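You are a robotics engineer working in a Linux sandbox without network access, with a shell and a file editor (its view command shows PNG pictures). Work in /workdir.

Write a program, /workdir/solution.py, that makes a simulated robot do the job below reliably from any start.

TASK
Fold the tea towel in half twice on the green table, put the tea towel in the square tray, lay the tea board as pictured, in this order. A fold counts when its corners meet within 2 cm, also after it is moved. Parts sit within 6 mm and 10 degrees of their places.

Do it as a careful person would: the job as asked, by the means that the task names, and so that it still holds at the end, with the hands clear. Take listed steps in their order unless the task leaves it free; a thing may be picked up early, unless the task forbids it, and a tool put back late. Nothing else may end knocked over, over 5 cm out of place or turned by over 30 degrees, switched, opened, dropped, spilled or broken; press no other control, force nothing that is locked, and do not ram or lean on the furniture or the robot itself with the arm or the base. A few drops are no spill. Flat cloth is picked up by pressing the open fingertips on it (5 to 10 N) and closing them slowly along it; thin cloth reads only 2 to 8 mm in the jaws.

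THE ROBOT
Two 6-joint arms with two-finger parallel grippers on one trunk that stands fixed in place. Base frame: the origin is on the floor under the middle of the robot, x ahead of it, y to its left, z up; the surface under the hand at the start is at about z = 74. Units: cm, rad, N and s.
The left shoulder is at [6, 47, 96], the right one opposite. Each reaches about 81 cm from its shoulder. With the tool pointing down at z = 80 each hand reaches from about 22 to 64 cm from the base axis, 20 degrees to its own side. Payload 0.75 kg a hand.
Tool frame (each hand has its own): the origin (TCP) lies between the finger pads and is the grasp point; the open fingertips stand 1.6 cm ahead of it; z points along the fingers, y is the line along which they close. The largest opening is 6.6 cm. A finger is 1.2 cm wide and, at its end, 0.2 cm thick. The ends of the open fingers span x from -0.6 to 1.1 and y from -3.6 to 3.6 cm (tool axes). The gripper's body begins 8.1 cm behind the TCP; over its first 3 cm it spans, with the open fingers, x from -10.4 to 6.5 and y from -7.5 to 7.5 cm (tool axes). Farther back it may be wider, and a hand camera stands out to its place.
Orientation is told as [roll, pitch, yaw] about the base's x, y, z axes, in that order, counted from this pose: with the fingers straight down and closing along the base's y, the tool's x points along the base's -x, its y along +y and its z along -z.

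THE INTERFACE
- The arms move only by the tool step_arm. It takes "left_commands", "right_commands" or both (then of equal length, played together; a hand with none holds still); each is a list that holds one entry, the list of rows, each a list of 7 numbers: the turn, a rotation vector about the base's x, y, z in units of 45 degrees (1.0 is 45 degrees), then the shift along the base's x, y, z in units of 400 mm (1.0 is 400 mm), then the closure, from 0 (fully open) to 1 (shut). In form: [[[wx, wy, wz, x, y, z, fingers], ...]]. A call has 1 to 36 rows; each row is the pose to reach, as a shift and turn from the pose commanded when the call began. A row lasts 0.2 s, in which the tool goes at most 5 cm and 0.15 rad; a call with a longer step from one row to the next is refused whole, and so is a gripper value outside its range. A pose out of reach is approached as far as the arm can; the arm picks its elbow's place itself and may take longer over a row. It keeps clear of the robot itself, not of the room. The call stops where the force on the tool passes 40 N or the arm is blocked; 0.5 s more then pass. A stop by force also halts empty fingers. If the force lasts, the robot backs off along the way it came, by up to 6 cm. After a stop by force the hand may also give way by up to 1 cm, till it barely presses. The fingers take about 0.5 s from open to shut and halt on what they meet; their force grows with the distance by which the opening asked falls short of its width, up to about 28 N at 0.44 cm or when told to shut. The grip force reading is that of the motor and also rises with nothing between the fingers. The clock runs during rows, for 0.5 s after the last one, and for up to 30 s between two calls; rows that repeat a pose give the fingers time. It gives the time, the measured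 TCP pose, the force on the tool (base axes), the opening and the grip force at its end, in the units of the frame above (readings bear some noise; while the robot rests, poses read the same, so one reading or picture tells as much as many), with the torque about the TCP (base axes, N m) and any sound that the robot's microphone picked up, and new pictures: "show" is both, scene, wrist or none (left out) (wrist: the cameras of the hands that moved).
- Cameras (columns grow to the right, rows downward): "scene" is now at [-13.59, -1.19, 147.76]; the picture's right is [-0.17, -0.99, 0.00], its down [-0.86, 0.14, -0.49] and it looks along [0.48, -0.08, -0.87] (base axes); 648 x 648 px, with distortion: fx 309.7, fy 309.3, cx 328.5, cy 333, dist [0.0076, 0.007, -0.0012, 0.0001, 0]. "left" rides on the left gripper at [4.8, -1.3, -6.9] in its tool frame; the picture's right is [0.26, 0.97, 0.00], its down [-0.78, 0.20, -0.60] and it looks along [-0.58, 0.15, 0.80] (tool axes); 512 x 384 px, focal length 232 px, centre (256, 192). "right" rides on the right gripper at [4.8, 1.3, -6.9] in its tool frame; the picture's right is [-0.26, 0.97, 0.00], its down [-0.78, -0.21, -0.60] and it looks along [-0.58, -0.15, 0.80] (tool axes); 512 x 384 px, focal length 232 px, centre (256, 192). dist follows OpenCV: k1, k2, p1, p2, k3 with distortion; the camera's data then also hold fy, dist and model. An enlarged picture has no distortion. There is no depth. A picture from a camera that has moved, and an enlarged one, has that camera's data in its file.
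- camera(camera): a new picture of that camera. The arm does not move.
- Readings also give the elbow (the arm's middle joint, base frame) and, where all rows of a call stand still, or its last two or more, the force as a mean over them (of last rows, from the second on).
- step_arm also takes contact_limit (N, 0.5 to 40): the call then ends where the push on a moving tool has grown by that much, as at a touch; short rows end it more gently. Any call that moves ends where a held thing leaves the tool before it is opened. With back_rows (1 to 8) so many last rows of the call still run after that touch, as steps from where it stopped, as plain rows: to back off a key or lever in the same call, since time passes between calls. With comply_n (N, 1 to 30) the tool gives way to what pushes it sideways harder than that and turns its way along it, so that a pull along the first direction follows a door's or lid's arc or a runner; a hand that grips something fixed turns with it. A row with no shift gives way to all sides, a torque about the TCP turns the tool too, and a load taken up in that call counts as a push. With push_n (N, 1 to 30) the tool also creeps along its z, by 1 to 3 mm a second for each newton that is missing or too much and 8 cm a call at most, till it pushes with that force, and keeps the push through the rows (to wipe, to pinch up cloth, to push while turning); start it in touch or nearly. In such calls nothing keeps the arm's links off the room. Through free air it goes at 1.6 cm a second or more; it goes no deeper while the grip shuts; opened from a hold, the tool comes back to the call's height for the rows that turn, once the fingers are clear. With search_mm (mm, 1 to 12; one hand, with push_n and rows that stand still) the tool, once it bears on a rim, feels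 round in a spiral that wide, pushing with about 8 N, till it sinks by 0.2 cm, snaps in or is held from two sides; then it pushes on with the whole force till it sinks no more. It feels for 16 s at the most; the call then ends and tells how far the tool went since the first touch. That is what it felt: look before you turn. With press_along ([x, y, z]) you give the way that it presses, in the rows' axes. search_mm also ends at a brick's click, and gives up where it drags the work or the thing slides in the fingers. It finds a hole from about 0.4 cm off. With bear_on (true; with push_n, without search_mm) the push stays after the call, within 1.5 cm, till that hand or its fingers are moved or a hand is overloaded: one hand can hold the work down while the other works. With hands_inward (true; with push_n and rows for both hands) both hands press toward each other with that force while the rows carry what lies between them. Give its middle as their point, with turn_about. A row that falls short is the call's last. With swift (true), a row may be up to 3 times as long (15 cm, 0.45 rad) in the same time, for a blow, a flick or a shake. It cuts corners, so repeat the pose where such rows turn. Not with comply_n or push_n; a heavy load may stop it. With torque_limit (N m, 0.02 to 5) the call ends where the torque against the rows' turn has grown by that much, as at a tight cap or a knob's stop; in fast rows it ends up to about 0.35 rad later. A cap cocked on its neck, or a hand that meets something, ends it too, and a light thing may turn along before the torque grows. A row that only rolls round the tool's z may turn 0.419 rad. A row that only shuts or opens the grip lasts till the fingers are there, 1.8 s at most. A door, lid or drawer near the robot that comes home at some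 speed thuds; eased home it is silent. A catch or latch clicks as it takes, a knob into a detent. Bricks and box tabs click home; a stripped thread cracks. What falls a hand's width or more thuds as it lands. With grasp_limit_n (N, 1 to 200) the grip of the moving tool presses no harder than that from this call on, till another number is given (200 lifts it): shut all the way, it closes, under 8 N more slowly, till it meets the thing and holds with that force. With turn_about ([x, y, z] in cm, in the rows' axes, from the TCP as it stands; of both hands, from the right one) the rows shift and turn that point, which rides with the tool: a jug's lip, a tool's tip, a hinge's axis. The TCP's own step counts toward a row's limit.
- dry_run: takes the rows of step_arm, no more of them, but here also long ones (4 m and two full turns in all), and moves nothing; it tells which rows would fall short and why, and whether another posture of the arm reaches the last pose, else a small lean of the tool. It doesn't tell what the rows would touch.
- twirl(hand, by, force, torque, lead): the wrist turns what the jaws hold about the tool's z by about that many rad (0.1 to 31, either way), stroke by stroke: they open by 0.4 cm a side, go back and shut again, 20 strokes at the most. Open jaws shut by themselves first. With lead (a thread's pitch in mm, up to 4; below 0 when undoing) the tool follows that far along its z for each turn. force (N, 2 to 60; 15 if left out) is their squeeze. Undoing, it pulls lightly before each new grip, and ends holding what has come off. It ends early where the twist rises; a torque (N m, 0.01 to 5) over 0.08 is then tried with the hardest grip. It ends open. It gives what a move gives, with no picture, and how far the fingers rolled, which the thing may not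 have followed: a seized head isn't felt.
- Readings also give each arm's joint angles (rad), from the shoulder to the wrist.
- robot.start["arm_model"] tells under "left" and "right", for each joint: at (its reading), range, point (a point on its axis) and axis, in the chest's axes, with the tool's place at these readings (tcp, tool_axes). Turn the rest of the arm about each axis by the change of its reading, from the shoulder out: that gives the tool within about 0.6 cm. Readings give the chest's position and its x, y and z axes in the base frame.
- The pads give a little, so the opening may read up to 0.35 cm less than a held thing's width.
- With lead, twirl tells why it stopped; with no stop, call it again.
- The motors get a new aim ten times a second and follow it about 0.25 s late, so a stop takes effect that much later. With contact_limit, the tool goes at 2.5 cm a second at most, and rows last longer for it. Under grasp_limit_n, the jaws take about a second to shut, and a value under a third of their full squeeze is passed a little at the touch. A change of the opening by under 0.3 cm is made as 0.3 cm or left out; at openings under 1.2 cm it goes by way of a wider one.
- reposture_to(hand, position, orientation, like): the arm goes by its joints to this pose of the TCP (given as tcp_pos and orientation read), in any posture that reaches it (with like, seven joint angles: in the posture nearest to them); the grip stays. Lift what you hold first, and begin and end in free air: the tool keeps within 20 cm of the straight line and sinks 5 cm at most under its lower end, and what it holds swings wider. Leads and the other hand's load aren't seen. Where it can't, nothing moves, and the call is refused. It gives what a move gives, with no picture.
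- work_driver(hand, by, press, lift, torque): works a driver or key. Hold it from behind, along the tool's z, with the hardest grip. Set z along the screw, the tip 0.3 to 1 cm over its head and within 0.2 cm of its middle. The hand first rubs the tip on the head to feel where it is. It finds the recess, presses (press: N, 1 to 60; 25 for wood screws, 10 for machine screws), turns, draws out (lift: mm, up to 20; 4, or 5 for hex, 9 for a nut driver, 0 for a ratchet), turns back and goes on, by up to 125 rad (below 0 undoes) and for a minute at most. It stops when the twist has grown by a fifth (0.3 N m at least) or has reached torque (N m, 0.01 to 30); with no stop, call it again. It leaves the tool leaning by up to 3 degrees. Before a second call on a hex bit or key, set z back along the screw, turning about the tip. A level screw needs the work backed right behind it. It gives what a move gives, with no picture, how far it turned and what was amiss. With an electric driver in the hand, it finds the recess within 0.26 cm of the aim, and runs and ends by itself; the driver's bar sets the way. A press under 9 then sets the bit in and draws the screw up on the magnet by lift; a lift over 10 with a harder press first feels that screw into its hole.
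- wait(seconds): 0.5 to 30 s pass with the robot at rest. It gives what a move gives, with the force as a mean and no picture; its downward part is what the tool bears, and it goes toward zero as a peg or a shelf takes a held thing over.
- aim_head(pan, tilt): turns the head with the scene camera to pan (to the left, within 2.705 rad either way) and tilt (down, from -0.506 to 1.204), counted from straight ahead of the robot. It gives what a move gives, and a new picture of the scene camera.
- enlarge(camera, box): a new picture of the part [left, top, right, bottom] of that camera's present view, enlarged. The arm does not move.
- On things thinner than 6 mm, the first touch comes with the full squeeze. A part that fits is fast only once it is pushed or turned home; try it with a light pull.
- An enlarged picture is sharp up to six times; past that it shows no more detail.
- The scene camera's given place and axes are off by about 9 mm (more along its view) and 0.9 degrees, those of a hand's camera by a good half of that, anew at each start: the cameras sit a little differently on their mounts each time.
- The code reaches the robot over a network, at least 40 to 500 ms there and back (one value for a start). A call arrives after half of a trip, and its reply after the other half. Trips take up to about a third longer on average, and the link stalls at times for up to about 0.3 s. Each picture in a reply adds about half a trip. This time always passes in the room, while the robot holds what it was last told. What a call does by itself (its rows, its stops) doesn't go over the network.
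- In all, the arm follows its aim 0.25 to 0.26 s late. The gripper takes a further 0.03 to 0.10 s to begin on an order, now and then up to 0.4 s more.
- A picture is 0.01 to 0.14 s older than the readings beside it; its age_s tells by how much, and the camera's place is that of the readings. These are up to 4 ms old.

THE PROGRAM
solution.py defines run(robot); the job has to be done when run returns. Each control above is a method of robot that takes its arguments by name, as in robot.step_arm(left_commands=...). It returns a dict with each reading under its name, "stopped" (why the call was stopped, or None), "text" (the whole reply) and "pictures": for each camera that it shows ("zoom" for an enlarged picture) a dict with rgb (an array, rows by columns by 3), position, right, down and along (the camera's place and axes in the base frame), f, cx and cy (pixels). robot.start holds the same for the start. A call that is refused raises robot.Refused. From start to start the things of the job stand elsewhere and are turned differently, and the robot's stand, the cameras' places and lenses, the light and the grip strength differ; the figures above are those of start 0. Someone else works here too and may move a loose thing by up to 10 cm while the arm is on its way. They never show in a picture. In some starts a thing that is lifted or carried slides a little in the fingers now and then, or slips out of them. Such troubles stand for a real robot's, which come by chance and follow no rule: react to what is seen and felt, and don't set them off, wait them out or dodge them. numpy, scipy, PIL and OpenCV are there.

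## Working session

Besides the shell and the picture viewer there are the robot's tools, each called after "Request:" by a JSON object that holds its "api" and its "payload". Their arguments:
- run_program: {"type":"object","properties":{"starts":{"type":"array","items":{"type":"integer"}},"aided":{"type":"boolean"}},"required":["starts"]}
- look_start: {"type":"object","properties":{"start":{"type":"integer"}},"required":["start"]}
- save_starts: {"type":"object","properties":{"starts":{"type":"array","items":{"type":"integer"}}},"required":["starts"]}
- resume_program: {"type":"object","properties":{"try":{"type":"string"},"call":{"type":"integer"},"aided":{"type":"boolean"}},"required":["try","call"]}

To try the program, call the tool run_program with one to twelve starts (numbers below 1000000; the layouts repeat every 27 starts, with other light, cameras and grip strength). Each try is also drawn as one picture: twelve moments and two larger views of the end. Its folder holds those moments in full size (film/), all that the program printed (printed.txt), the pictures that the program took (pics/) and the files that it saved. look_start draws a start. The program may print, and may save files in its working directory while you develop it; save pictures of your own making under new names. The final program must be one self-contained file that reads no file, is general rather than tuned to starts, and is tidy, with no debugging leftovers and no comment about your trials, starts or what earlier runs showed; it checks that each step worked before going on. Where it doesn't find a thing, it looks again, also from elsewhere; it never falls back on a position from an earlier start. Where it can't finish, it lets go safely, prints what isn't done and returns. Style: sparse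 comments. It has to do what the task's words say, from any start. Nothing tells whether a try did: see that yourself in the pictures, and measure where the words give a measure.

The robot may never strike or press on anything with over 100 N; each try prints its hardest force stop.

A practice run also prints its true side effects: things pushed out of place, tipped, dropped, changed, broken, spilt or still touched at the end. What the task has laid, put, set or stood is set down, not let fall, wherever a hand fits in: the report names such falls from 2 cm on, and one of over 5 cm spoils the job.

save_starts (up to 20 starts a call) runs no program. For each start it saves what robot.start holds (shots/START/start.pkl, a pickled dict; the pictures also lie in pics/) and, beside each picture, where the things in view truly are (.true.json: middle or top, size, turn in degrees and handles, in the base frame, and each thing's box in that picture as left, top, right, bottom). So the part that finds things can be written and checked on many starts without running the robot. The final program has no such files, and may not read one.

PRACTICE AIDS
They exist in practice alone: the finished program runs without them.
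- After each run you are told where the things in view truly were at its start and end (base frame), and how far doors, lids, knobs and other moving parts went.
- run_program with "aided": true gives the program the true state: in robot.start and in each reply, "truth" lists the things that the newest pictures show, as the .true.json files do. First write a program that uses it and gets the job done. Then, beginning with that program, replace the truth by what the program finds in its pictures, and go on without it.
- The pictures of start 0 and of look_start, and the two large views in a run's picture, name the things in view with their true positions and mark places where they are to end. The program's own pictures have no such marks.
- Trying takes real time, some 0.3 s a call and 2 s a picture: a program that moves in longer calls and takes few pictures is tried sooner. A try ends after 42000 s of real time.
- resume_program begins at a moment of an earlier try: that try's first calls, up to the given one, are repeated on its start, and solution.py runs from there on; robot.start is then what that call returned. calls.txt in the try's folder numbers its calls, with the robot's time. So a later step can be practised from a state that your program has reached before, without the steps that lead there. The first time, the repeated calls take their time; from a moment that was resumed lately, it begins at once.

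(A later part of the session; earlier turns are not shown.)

View /workdir/pics/b.png

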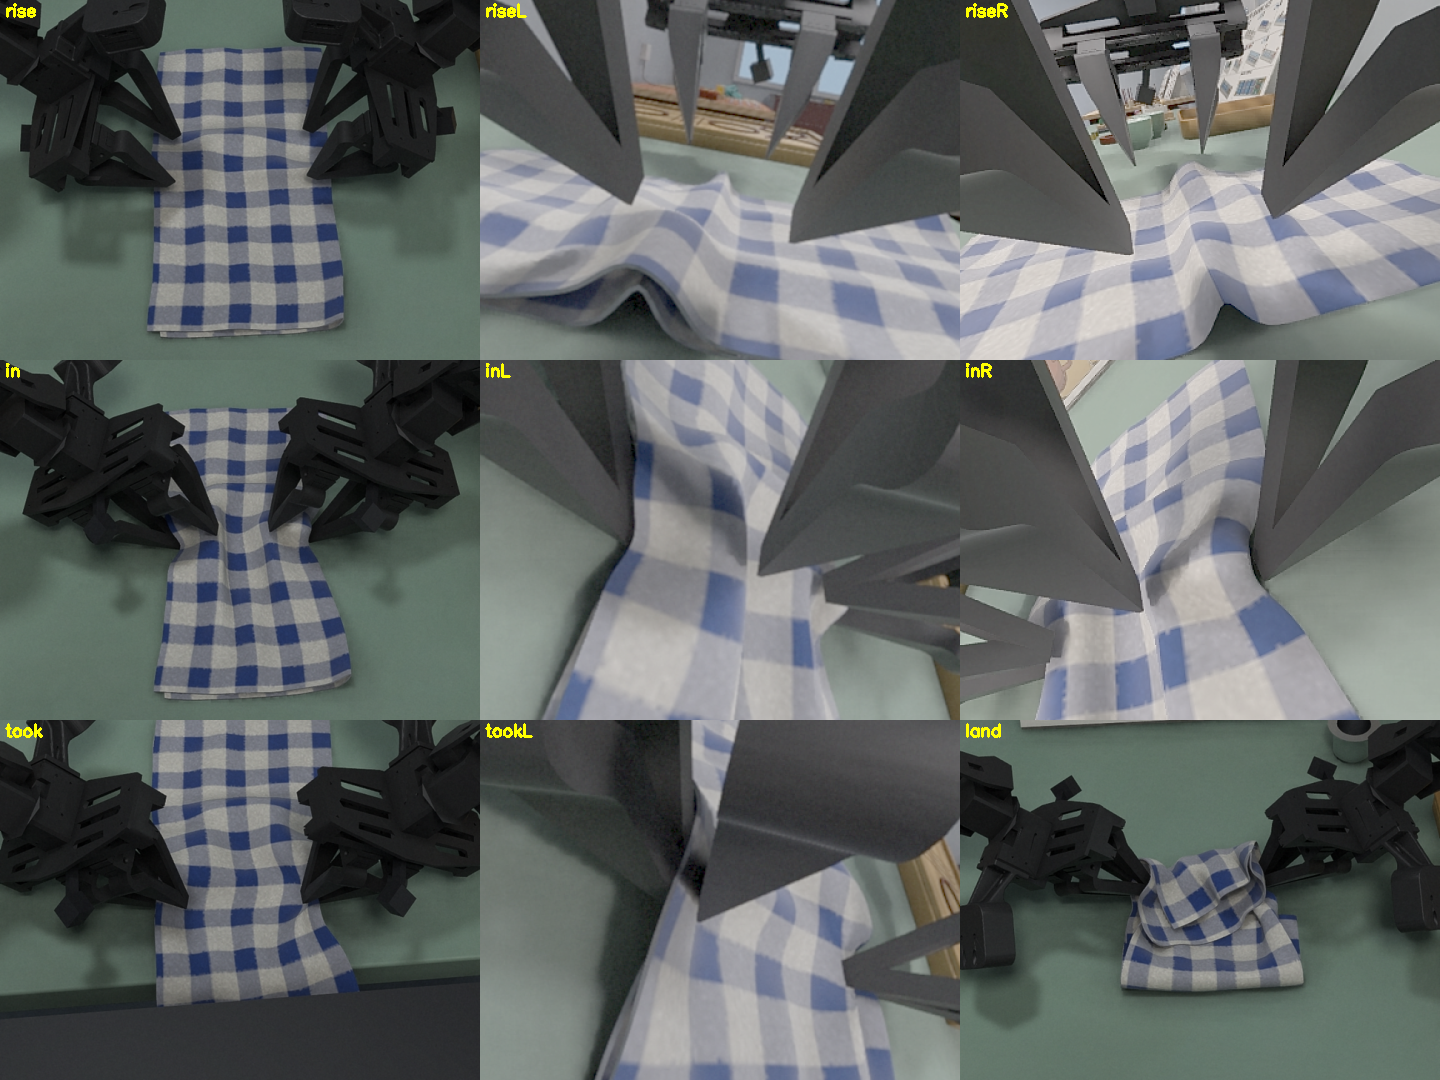

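View /workdir/pics/a.png

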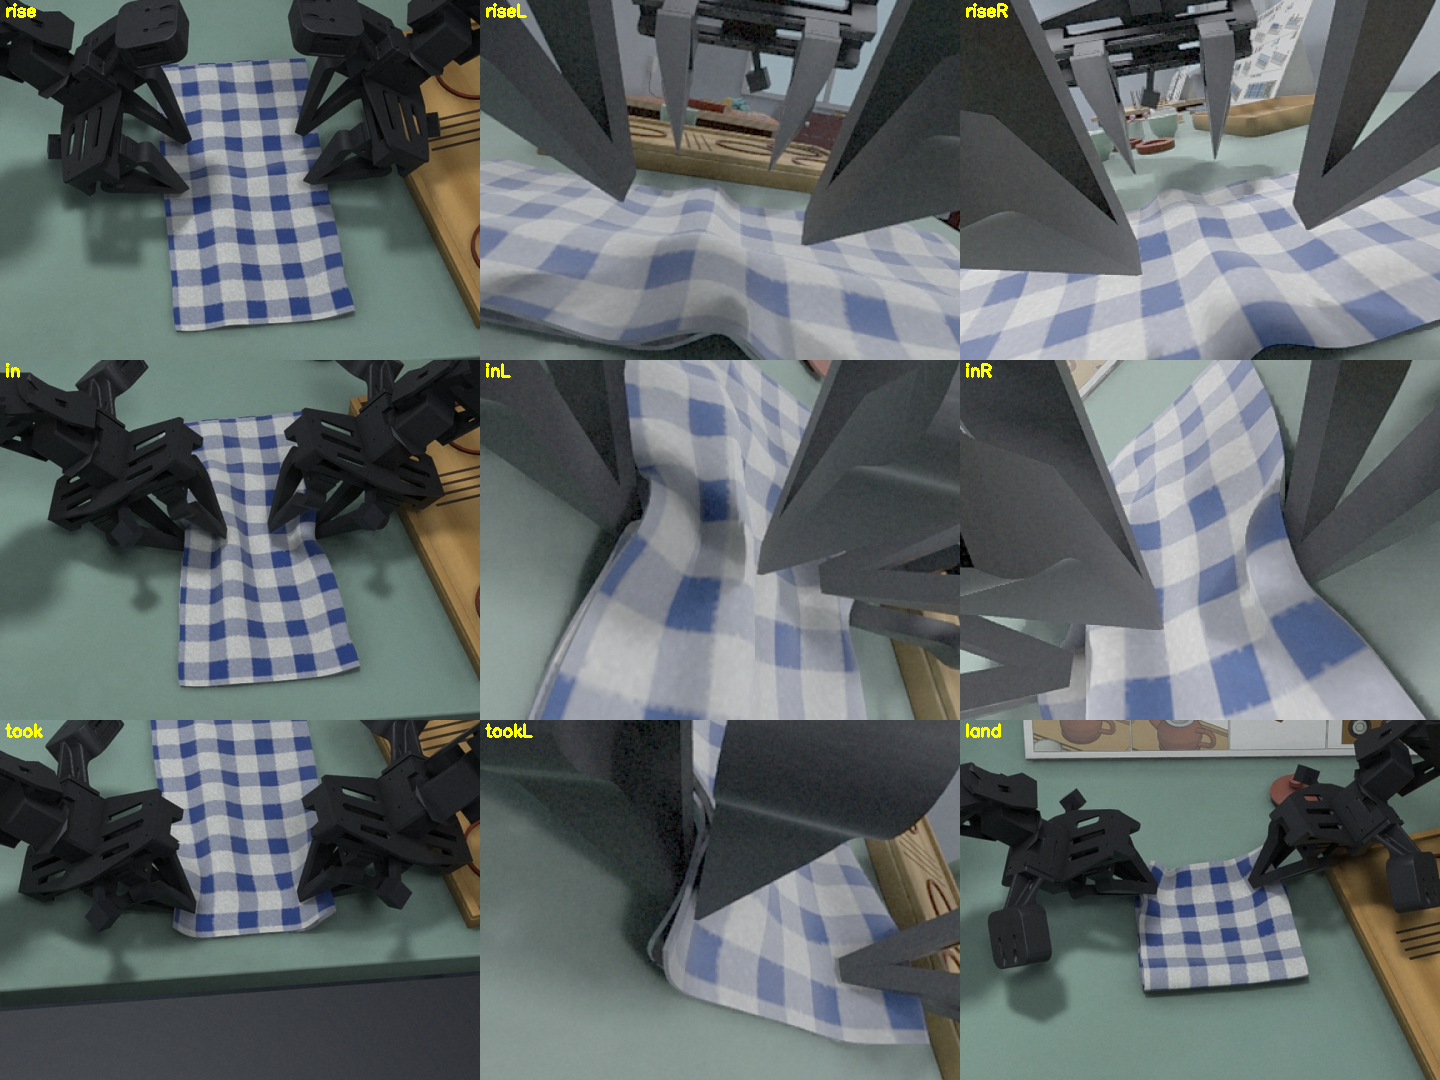

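```bash
cd /workdir && for s in 37 42; do echo == $s; grep -n -E "infuser|inspect|trouble| pot" runs/078_start$s/log.txt | grep -v -E "travel|^7:" | cut -c1-230 | head -42; done
```

```text
== 37
151:   #355 observe pot exp [ 60.64 -44.64  74.  ] seen-exp [-0.04  0.    0.  ] true-exp [ 0.12 -0.18  0.  ] tilt 0 proof 0.82 open 0.49
152:#353-360 t=624.3 rt=2305 take pot[ 60.64 -44.64  74.  ]y5.31p1.00 <right c0.1 l0 40>40> -> True
154:   #362 in_hand pot exp [ 39.9  -27.16  77.83] seen-exp [-0.12  0.16  0.  ] true-exp [ 0.05  0.04 -0.03] tilt 0  open 2.27
155:#361-365 t=632.2 rt=2323 set_down right pot[ 39.86 -27.12  75.6 ]y-0.02p0.00 . [-0.06  0.    5.93] -> True
156:   #367 observe pot exp [ 39.86 -27.12  75.6 ] seen-exp [ 0.12 -0.12  0.  ] true-exp [ 0.3 -0.1  0. ] tilt 0 proof 0.89 open 0.7
157:#353-369 t=638.4 rt=2338 carry pot[ 60.64 -44.64  74.  ]y5.31p1.00 pot[ 39.86 -27.12  75.6 ]y-0.02p0.00 <right c0.1 l0 40>40> -> True
158:   #375 observe infuser exp [ 68.2 -18.2  74. ] seen-exp [0.08 0.04 0.  ] true-exp [-0.04 -0.02  0.  ] tilt 0 proof 0.97 open 6.58
159:#373-379 t=651.7 rt=2364 take infuser[ 68.2 -18.2  74. ]y0.00p0.96 <right c2.2 l38 30>90> -> True
161:   #381 in_hand infuser exp [ 40.04 -27.3   83.52] seen-exp [ 0.   -0.04  0.  ] true-exp [ 0.01 -0.12 -0.12] tilt 1  open 4.72
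162:#380-387 t=663.4 rt=2403 set_down right infuser[ 39.98 -27.24  77.8 ]y0.00p0.00 . [ 2.29 -0.    3.66] -> True
163:   #389 observe infuser exp [ 39.98 -27.24  77.8 ] seen-exp [-0.44  0.2   0.  ] true-exp [-0.42  0.12  0.  ] tilt 0 proof 0.97 open 6.61
164:#373-389 t=666.8 rt=2417 carry infuser[ 68.2 -18.2  74. ]y0.00p0.96 infuser[ 39.98 -27.24  77.8 ]y0.00p0.00 <right c2.2 l38 30>90> -> True
165:   #391 observe infuser exp [ 39.54 -27.04  77.8 ] seen-exp [ 0.08 -0.08  0.  ] true-exp [ 0.02 -0.08  0.  ] tilt 0 proof 0.94 open 6.61
166:#389-396 t=679.9 rt=2456 take infuser[ 39.54 -27.04  77.8 ]y0.00p0.97 <right c0.0 l0 30>10> -> False
167:#389-396 t=679.9 rt=2456 carry infuser[ 39.54 -27.04  77.8 ]y0.00p0.97 infuser[ 56.  -36.4  74. ]y0.00p0.00 <right c0.0 l0 30>10> -> False
168:#389-396 t=679.9 rt=2456 set_aside infuser[ 39.54 -27.04  77.8 ]y0.00p0.97 . -> False
185:>>> trouble a infuser could not be put in its place
192:FINAL small clay pot [0.14 0.1 ] off 0.18 [75.6, 81.2] tilt 0 yaw 8.0
193:FINAL steel infuser [-0.16  0.2 ] off 0.25 [77.8, 81.3] tilt 0 yaw 
== 42
209:   #462 observe pot exp [ 71.08 -37.48  74.  ] seen-exp [-0.08  0.16  0.  ] true-exp [-0.17  0.02  0.  ] tilt 0 proof 0.97 open 0.59
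210:#460-467 t=708.6 rt=3086 take pot[ 71.08 -37.48  74.  ]y2.41p1.00 <right c3.9 l30 190>190> -> True
212:   #469 in_hand pot exp [ 52.63 -33.7   77.48] seen-exp [0.08 0.04 0.  ] true-exp [ 0.08 -0.16 -0.08] tilt 1  open 2.38
213:#468-472 t=718.3 rt=3115 set_down right pot[ 52.81 -33.32  75.6 ]y4.72p0.00 . [ 3.28 -0.    5.3 ] -> True
214:   #474 observe pot exp [ 52.81 -33.32  75.6 ] seen-exp [-0.2  -0.08  0.  ] true-exp [-0.1  -0.34  0.  ] tilt 0 proof 1.00 open 0.66
215:#460-476 t=725.4 rt=3134 carry pot[ 71.08 -37.48  74.  ]y2.41p1.00 pot[ 52.81 -33.32  75.6 ]y4.72p0.00 <right c3.9 l30 190>190> -> True
216:   #482 observe infuser exp [ 66.76 -17.12  74.  ] seen-exp [-0.2  0.   0. ] true-exp [ 0.05 -0.14  0.  ] tilt 0 proof 0.94 open 6.6
217:#480-486 t=736.3 rt=3161 take infuser[ 66.76 -17.12  74.  ]y0.00p0.93 <right c2.1 l38 30>60> -> True
219:   #488 in_hand infuser exp [ 52.68 -33.6   83.23] seen-exp [0.04 0.   0.  ] true-exp [ 0.13 -0.06 -0.13] tilt 1  open 4.69
220:#487-493 t=745.5 rt=3192 set_down right infuser[ 52.61 -33.4   77.8 ]y0.00p0.00 . [2.42 0.   3.69] -> True
221:   #495 observe infuser exp [ 52.61 -33.4   77.8 ] seen-exp [0.44 0.36 0.  ] true-exp [0.5  0.24 0.  ] tilt 0 proof 0.88 open 6.53
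222:#480-495 t=747.7 rt=3201 carry infuser[ 66.76 -17.12  74.  ]y0.00p0.93 infuser[ 52.61 -33.4   77.8 ]y0.00p0.00 <right c2.1 l38 30>60> -> True
223:   #497 observe infuser exp [ 53.05 -33.04  77.8 ] seen-exp [ 0.04 -0.04  0.  ] true-exp [ 0.06 -0.12  0.  ] tilt 0 proof 0.90 open 6.53
224:#495-502 t=758.4 rt=3227 take infuser[ 53.05 -33.04  77.8 ]y0.00p0.88 <right c0.1 l0 20>30> -> False
225:#495-502 t=758.4 rt=3227 carry infuser[ 53.05 -33.04  77.8 ]y0.00p0.88 infuser[ 53.2 -17.2  74. ]y0.00p0.00 <right c0.1 l0 20>30> -> False
226:#495-502 t=758.4 rt=3227 set_aside infuser[ 53.05 -33.04  77.8 ]y0.00p0.88 . -> False
242:>>> trouble a infuser could not be put in its place
249:FINAL small clay pot [0.1 0.1] off 0.14 [75.6, 81.2] tilt 0 yaw 4.0
250:FINAL steel infuser [-0.2  0.3] off 0.36 [77.8, 81.3] tilt 0 yaw 
```

```bash
cd /workdir && for s in 34 37 38 40 42 43 45 46 47 49 31 66; do echo -n "$s: "; grep FINAL runs/078_start$s/log.txt | awk '{for(i=1;i<=NF;i++){if($i=="off")o=$(i+1); if($i=="tilt")t=$(i+1)}; n=$2=="cup"?"S":$3=="cup"?"C":$4=="pot"?"P":$3=="lid"?"L":"I"; printf "%s%s/%s ",n,o,t}'; echo; done; grep -h -E "observe cup |observe cup stand|in_hand cup" runs/078_start{38,42,43,45}/log.txt | grep -v "74\.  \] seen" | cut -c1-150
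```

```text
34: S0.11/0 C0.09/0 S0.17/0 C0.17/0 S0.04/0 C0.15/0 P0.36/0 I0.12/0 L0.04/0 
37: S0.17/0 C0.32/0 S0.27/0 C0.03/0 S0.35/0 C0.35/0 P0.18/0 I0.25/0 L18.04/0 
38: S0.10/0 C0.14/0 S0.22/0 C0.10/0 S0.10/0 C0.36/9 P0.32/0 I0.20/0 L0.14/0 
40: S0.02/0 C0.21/0 S0.09/0 C0.13/0 S0.10/0 C0.05/0 P0.23/0 I0.25/0 L0.38/0 
42: S0.20/0 C0.32/0 S0.14/0 C0.32/0 S0.22/0 C0.22/8 P0.14/0 I0.36/0 L13.01/0 
43: S0.45/4 C0.41/4 S0.30/0 C0.22/0 S0.14/0 C0.22/0 P0.36/0 I0.45/0 L0.45/0 
45: S0.16/0 C0.42/10 S0.10/0 C0.16/9 S0.22/0 C0.18/0 P0.09/0 I0.32/0 L0.32/0 
46: S0.30/0 C0.32/0 S0.10/0 C0.32/0 S0.22/0 C0.32/0 P26.20/0 I17.01/0 L10.12/0 
47: S0.00/0 C0.00/0 S0.14/0 C0.40/0 S0.00/0 C0.20/0 P24.43/0 I14.79/0 L14.71/0 
49: S0.14/0 C72.62/0 S0.10/0 C0.36/8 S0.22/0 C72.27/0 P16.08/0 I15.51/0 L17.96/0 
31: S0.10/0 C0.01/0 S0.06/0 C0.06/0 S0.19/0 C0.19/0 P43.10/0 I15.61/0 L11.81/0 
66: S0.18/0 C0.09/0 S0.16/0 C0.14/0 S0.17/0 C0.20/0 P0.22/3 I0.27/3 L10.97/0 
   #53 observe cup exp [29.6 20.4 74. ] seen-exp [-0.04  0.08  0.  ] true-exp [0.17 0.1  0.  ] tilt 0 proof 0.81 open 6.6
   #69 observe cup stand exp [ 62.4 -30.   74. ] seen-exp [0.08 0.28 0.  ] true-exp [0.17 0.2  0.  ] tilt 0 proof 0.90 open 6.57
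   #102 observe cup exp [42.8 21.2 74. ] seen-exp [ 0.08 -0.08  0.  ] true-exp [ 0.27 -0.1   0.  ] tilt 0 proof 0.83 open 6.6
   #222 in_hand cup stand exp [ 38.92 -40.43  77.93] seen-exp [ 0.12 -0.08  0.  ] true-exp [ 0.15 -0.07 -0.03] tilt 0  open 5.55
   #227 observe cup stand exp [ 39.37 -40.61  75.6 ] seen-exp [0.04 0.12 0.  ] true-exp [0.1  0.11 0.  ] tilt 0 proof 0.95 open 6.54
   #243 observe cup stand exp [30.   3.6 74. ] seen-exp [ 0.12 -0.12  0.  ] true-exp [ 0.17 -0.1   0.  ] tilt 0 proof 0.97 open 6.6
   #252 in_hand cup stand exp [ 31.83 -36.16  78.06] seen-exp [0.   0.08 0.  ] true-exp [ 0.14  0.06 -0.16] tilt 1  open 5.58
   #257 observe cup stand exp [ 32.35 -35.84  75.6 ] seen-exp [-0.08 -0.04  0.  ] true-exp [-0.08 -0.06  0.  ] tilt 0 proof 0.81 open 6.6
   #274 observe cup stand exp [30.   3.6 74. ] seen-exp [0.16 0.   0.  ] true-exp [ 0.27 -0.    0.  ] tilt 0 proof 0.98 open 6.54
   #283 in_hand cup stand exp [ 32.06 -45.33  78.11] seen-exp [-0.12  0.04  0.  ] true-exp [-0.09  0.03 -0.01] tilt 0  open 5.61
   #288 observe cup stand exp [ 32.39 -45.44  75.6 ] seen-exp [-0.04  0.04  0.  ] true-exp [-0.02  0.04  0.  ] tilt 0 proof 0.75 open 6.6
   #304 observe cup exp [29.6  3.2 74. ] seen-exp [ 0.28 -0.2   0.  ] true-exp [ 0.37 -0.2   0.  ] tilt 0 proof 0.85 open 6.6
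   #314 in_hand cup exp [ 39.33 -40.42  79.07] seen-exp [-0.12  0.04  0.  ] true-exp [-0.06  0.02 -0.07] tilt 0  open 4.98
   #319 observe cup exp [ 39.41 -40.49  76.4 ] seen-exp [-0.12 -0.08  0.  ] true-exp [-0.04 -0.11  0.  ] tilt 0 proof 0.88 open 6.57
   #336 observe cup exp [29.6  3.2 74. ] seen-exp [ 0.12 -0.08  0.  ] true-exp [ 0.27 -0.1   0.  ] tilt 0 proof 0.88 open 6.57
   #345 in_hand cup exp [ 32.4  -35.52  79.35] seen-exp [0.32 0.28 0.  ] true-exp [-0.03  0.02  0.25] tilt 2  open 4.83
   #350 observe cup exp [ 32.27 -35.88  76.4 ] seen-exp [-0.04 -0.04  0.  ] true-exp [-0.1  -0.12 -0.3 ] tilt 9 proof 0.86 open 6.6
   #366 observe cup exp [29.6  3.2 74. ] seen-exp [ 0.  -0.2  0. ] true-exp [ 0.17 -0.2   0.  ] tilt 0 proof 0.83 open 6.6
   #369 observe cup exp [29.6  3.  74. ] seen-exp [0.08 0.   0.  ] true-exp [ 0.17 -0.    0.  ] tilt 0 proof 0.84 open 6.6
   #375 in_hand cup exp [ 32.04 -45.1   79.16] seen-exp [-0.08  0.04  0.  ] true-exp [-0.07 -0.   -0.06] tilt 0  open 5.07
   #380 observe cup exp [ 32.35 -45.4   76.4 ] seen-exp [ 0.   -0.04  0.  ] true-exp [ 0.02 -0.1   0.  ] tilt 0 proof 0.88 open 6.57
   #37 observe cup exp [42.  34.4 74. ] seen-exp [ 0.2  -0.32  0.  ] true-exp [ 0.51 -0.26  0.  ] tilt 0 proof 0.89 open 6.6
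   #53 observe cup stand exp [35.6 39.2 74. ] seen-exp [ 0.12 -0.08  0.  ] true-exp [ 0.51 -0.16  0.  ] tilt 0 proof 0.99 open 6.6
   #87 observe cup stand exp [43.2 42.8 74. ] seen-exp [-0.24 -0.04  0.  ] true-exp [ 0.21 -0.06  0.  ] tilt 0 proof 0.97 open 6.6
   #275 observe cup stand exp [29.2  1.6 74. ] seen-exp [0.   0.04 0.  ] true-exp [0.11 0.04 0.  ] tilt 0 proof 0.98 open 6.6
   #284 in_hand cup stand exp [ 40.91 -33.17  78.15] seen-exp [0.16 0.   0.  ] true-exp [ 0.2   0.01 -0.05] tilt 0  open 5.61
   #289 observe cup stand exp [ 41.01 -33.38  75.6 ] seen-exp [0.16 0.12 0.  ] true-exp [0.2  0.11 0.  ] tilt 0 proof 0.86 open 6.6
   #305 observe cup stand exp [29.2  1.6 74. ] seen-exp [ 0.04 -0.04  0.  ] true-exp [ 0.21 -0.06  0.  ] tilt 0 proof 0.95 open 6.6
   #314 in_hand cup stand exp [ 33.78 -28.28  78.47] seen-exp [ 0.08 -0.04  0.  ] true-exp [ 0.12  0.01 -0.07] tilt 0  open 5.61
   #320 observe cup stand exp [ 33.99 -28.61  75.6 ] seen-exp [0.12 0.   0.  ] true-exp [0.12 0.05 0.  ] tilt 0 proof 0.82 open 6.6
   #347 observe cup stand exp [29.2  5.2 74. ] seen-exp [0.   0.04 0.  ] true-exp [0.21 0.04 0.  ] tilt 0 proof 0.94 open 6.6
   #356 in_hand cup stand exp [ 33.58 -37.87  78.11] seen-exp [ 0.28 -0.16  0.  ] true-exp [ 0.22 -0.09 -0.01] tilt 0  open 5.58
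   #361 observe cup stand exp [ 34.03 -38.21  75.6 ] seen-exp [0.   0.12 0.  ] true-exp [-0.02  0.15  0.  ] tilt 0 proof 0.92 open 6.57
   #377 observe cup exp [32.4  0.  74. ] seen-exp [0.04 0.   0.  ] true-exp [ 0.21 -0.06  0.  ] tilt 0 proof 0.79 open 6.6
   #386 in_hand cup exp [ 40.99 -33.07  79.26] seen-exp [ 0.4  -0.08  0.  ] true-exp [0.02 0.   0.24] tilt 2  open 4.85
   #392 observe cup exp [ 41.17 -33.26  76.4 ] seen-exp [0.04 0.   0.  ] true-exp [-0.06 -0.01 -0.3 ] tilt 8 proof 0.86 open 6.6
   #409 observe cup exp [32.4  0.  74. ] seen-exp [ 0.2  -0.16  0.  ] true-exp [ 0.31 -0.16  0.  ] tilt 0 proof 0.84 open 6.6
   #418 in_hand cup exp [ 34.26 -28.38  79.13] seen-exp [ 0.   -0.04  0.  ] true-exp [ 0.14  0.01 -0.03] tilt 0  open 5.05
   #423 observe cup exp [ 34.11 -28.61  76.4 ] seen-exp [0.12 0.04 0.  ] true-exp [0.2  0.05 0.  ] tilt 0 proof 0.93 open 6.6
   #441 observe cup exp [28.8  1.6 74. ] seen-exp [-0.04  0.04  0.  ] true-exp [0.11 0.04 0.  ] tilt 0 proof 0.83 open 6.57
   #451 in_hand cup exp [ 33.67 -38.13  78.88] seen-exp [0.12 0.   0.  ] true-exp [ 0.14  0.06 -0.08] tilt 0  open 5.05
   #456 observe cup exp [ 34.03 -38.09  76.4 ] seen-exp [0.12 0.08 0.  ] true-exp [0.08 0.13 0.  ] tilt 0 proof 0.97 open 6.57
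   #37 observe cup exp [ 63.6 -50.4  74. ] seen-exp [ 0.2  -0.12  0.  ] true-exp [ 0.15 -0.17  0.  ] tilt 0 proof 0.90 open 6.61
   #69 observe cup stand exp [29.2 16.8 74. ] seen-exp [ 0.16 -0.24  0.  ] true-exp [ 0.25 -0.17  0.  ] tilt 0 proof 0.99 open 6.61
   #103 observe cup exp [42.4 16.  74. ] seen-exp [ 0.08 -0.2   0.  ] true-exp [ 0.15 -0.17  0.  ] tilt 0 proof 0.89 open 6.61
   #274 in_hand cup stand exp [ 40.19 -43.51  78.22] seen-exp [ 0.2  -0.52  0.  ] true-exp [ 0.06 -0.16 -0.02] tilt 1  open 5.6
   #280 observe cup stand exp [ 40.45 -43.58  75.6 ] seen-exp [-0.28  0.    0.  ] true-exp [-0.4   0.11  0.  ] tilt 0 proof 0.86 open 6.59
   #296 observe cup stand exp [29.2  4.  74. ] seen-exp [ 0.16 -0.32  0.  ] true-exp [ 0.25 -0.27  0.  ] tilt 0 proof 0.97 open 6.61
   #305 in_hand cup stand exp [ 32.74 -39.04  78.12] seen-exp [0.04 0.   0.  ] true-exp [ 0.01 -0.03 -0.12] tilt 0  open 5.62
   #310 observe cup stand exp [ 33.44 -38.79  75.6 ] seen-exp [-0.2  -0.04  0.  ] true-exp [-0.19 -0.08  0.  ] tilt 0 proof 0.94 open 6.61
   #316 observe cup stand exp [27.4 31.  74. ] seen-exp [ 0.04 -0.08  0.  ] true-exp [0.15 0.03 0.  ] tilt 0 proof 0.98 open 6.61
   #326 observe cup stand exp [29.2  4.4 74. ] seen-exp [ 0.08 -0.28  0.  ] true-exp [ 0.05 -0.17  0.  ] tilt 0 proof 0.94 open 6.59
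   #335 in_hand cup stand exp [ 32.98 -48.06  77.96] seen-exp [ 0.08 -0.2   0.  ] true-exp [-0.03 -0.11 -0.06] tilt 0  open 5.56
   #342 observe cup stand exp [ 33.46 -48.39  75.6 ] seen-exp [ 0.24 -0.04  0.  ] true-exp [0.09 0.02 0.  ] tilt 4 proof 0.72 open 6.55
   #356 in_hand cup exp [ 40.32 -43.64  79.21] seen-exp [-0.08 -0.04  0.  ] true-exp [ 0.03 -0.03 -0.11] tilt 1  open 4.95
   #361 observe cup exp [ 40.17 -43.58  76.4 ] seen-exp [0.08 0.08 0.  ] true-exp [0.08 0.01 0.  ] tilt 0 proof 0.87 open 6.55
   #377 observe cup exp [28.8  3.6 74. ] seen-exp [0.04 0.04 0.  ] true-exp [0.05 0.03 0.  ] tilt 0 proof 0.85 open 6.59
   #386 in_hand cup exp [ 32.6  -38.76  79.2 ] seen-exp [ 0.04 -0.04  0.  ] true-exp [ 0.05 -0.11 -0.  ] tilt 1  open 4.97
   #391 observe cup exp [ 33.24 -38.83  76.4 ] seen-exp [0.08 0.   0.  ] true-exp [ 0.11 -0.04  0.  ] tilt 0 proof 0.93 open 6.57
   #408 observe cup exp [28.8  3.2 74. ] seen-exp [ 0.2 -0.2  0. ] true-exp [ 0.25 -0.17  0.  ] tilt 0 proof 0.92 open 6.55
   #411 observe cup exp [29.  3. 74.] seen-exp [-0.04  0.    0.  ] true-exp [0.05 0.03 0.  ] tilt 0 proof 0.73 open 6.57
   #419 in_hand cup exp [ 33.38 -48.47  79.15] seen-exp [ 0.12 -0.12  0.  ] true-exp [ 0.07 -0.1  -0.05] tilt 1  open 4.97
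   #424 observe cup exp [ 33.7  -48.43  76.4 ] seen-exp [-0.2  -0.08  0.  ] true-exp [-0.15 -0.04  0.  ] tilt 4 proof 0.74 open 6.55
   #68 observe cup stand exp [28.8 18.8 74. ] seen-exp [ 0.28 -0.04  0.  ] true-exp [ 0.22 -0.21  0.  ] tilt 0 proof 0.91 open 6.6
   #193 in_hand cup stand exp [ 38.24 -42.    77.99] seen-exp [-0.44  0.44  0.  ] true-exp [-0.12  0.09 -0.49] tilt 1  open 5.49
   #199 observe cup stand exp [ 38.74 -41.97  75.6 ] seen-exp [ 0.2  -0.12  0.  ] true-exp [ 0.28 -0.14  0.  ] tilt 0 proof 0.97 open 6.6
   #215 observe cup stand exp [ 30.4 -15.2  74. ] seen-exp [0.16 0.08 0.  ] true-exp [0.02 0.09 0.  ] tilt 0 proof 0.92 open 6.6
   #224 in_hand cup stand exp [ 31.86 -36.56  77.99] seen-exp [0.   0.12 0.  ] true-exp [-0.04  0.05  0.01] tilt 0  open 5.61
   #229 observe cup stand exp [ 32.33 -36.42  75.6 ] seen-exp [-0.04  0.04  0.  ] true-exp [-0.    0.01  0.  ] tilt 0 proof 0.89 open 6.6
   #247 observe cup stand exp [ 30.4 -15.2  74. ] seen-exp [ 0.52 -0.6   0.  ] true-exp [ 0.42 -0.61  0.  ] tilt 0 proof 0.88 open 6.6
   #257 in_hand cup stand exp [ 30.69 -45.93  78.07] seen-exp [-0.08  0.04  0.  ] true-exp [-0.07  0.02 -0.07] tilt 0  open 5.59
   #263 observe cup stand exp [ 31.25 -45.96  75.6 ] seen-exp [-0.08  0.    0.  ] true-exp [-0.12 -0.05  0.  ] tilt 0 proof 0.87 open 6.6
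   #277 in_hand cup exp [ 38.52 -42.1   78.83] seen-exp [-0.16  0.    0.  ] true-exp [-0.1  -0.01 -0.03] tilt 0  open 5.08
   #282 observe cup exp [ 38.94 -42.09  76.4 ] seen-exp [0.04 0.16 0.  ] true-exp [0.08 0.08 0.  ] tilt 0 proof 0.94 open 6.58
   #298 observe cup exp [28.8  8.8 74. ] seen-exp [0.08 0.08 0.  ] true-exp [ 0.02 -0.01  0.  ] tilt 0 proof 0.85 open 6.58
   #308 in_hand cup exp [ 31.77 -36.31  79.14] seen-exp [0.36 0.44 0.  ] true-exp [-0.04  0.    0.36] tilt 1  open 4.86
   #313 observe cup exp [ 32.29 -36.38  76.4 ] seen-exp [0.04 0.04 0.  ] true-exp [-0.16 -0.13 -0.3 ] tilt 9 proof 0.69 open 6.56
   #329 observe cup exp [28.8  8.8 74. ] seen-exp [0.04 0.04 0.  ] true-exp [ 0.02 -0.01  0.  ] tilt 0 proof 0.90 open 6.56
   #340 in_hand cup exp [ 30.61 -45.72  79.13] seen-exp [ 0.12 -0.44  0.  ] true-exp [-0.09  0.1   0.37] tilt 0  open 4.88
   #346 observe cup exp [ 31.17 -45.96  76.4 ] seen-exp [-0.16  0.    0.  ] true-exp [-0.14  0.15 -0.3 ] tilt 10 proof 0.69 open 6.58
```

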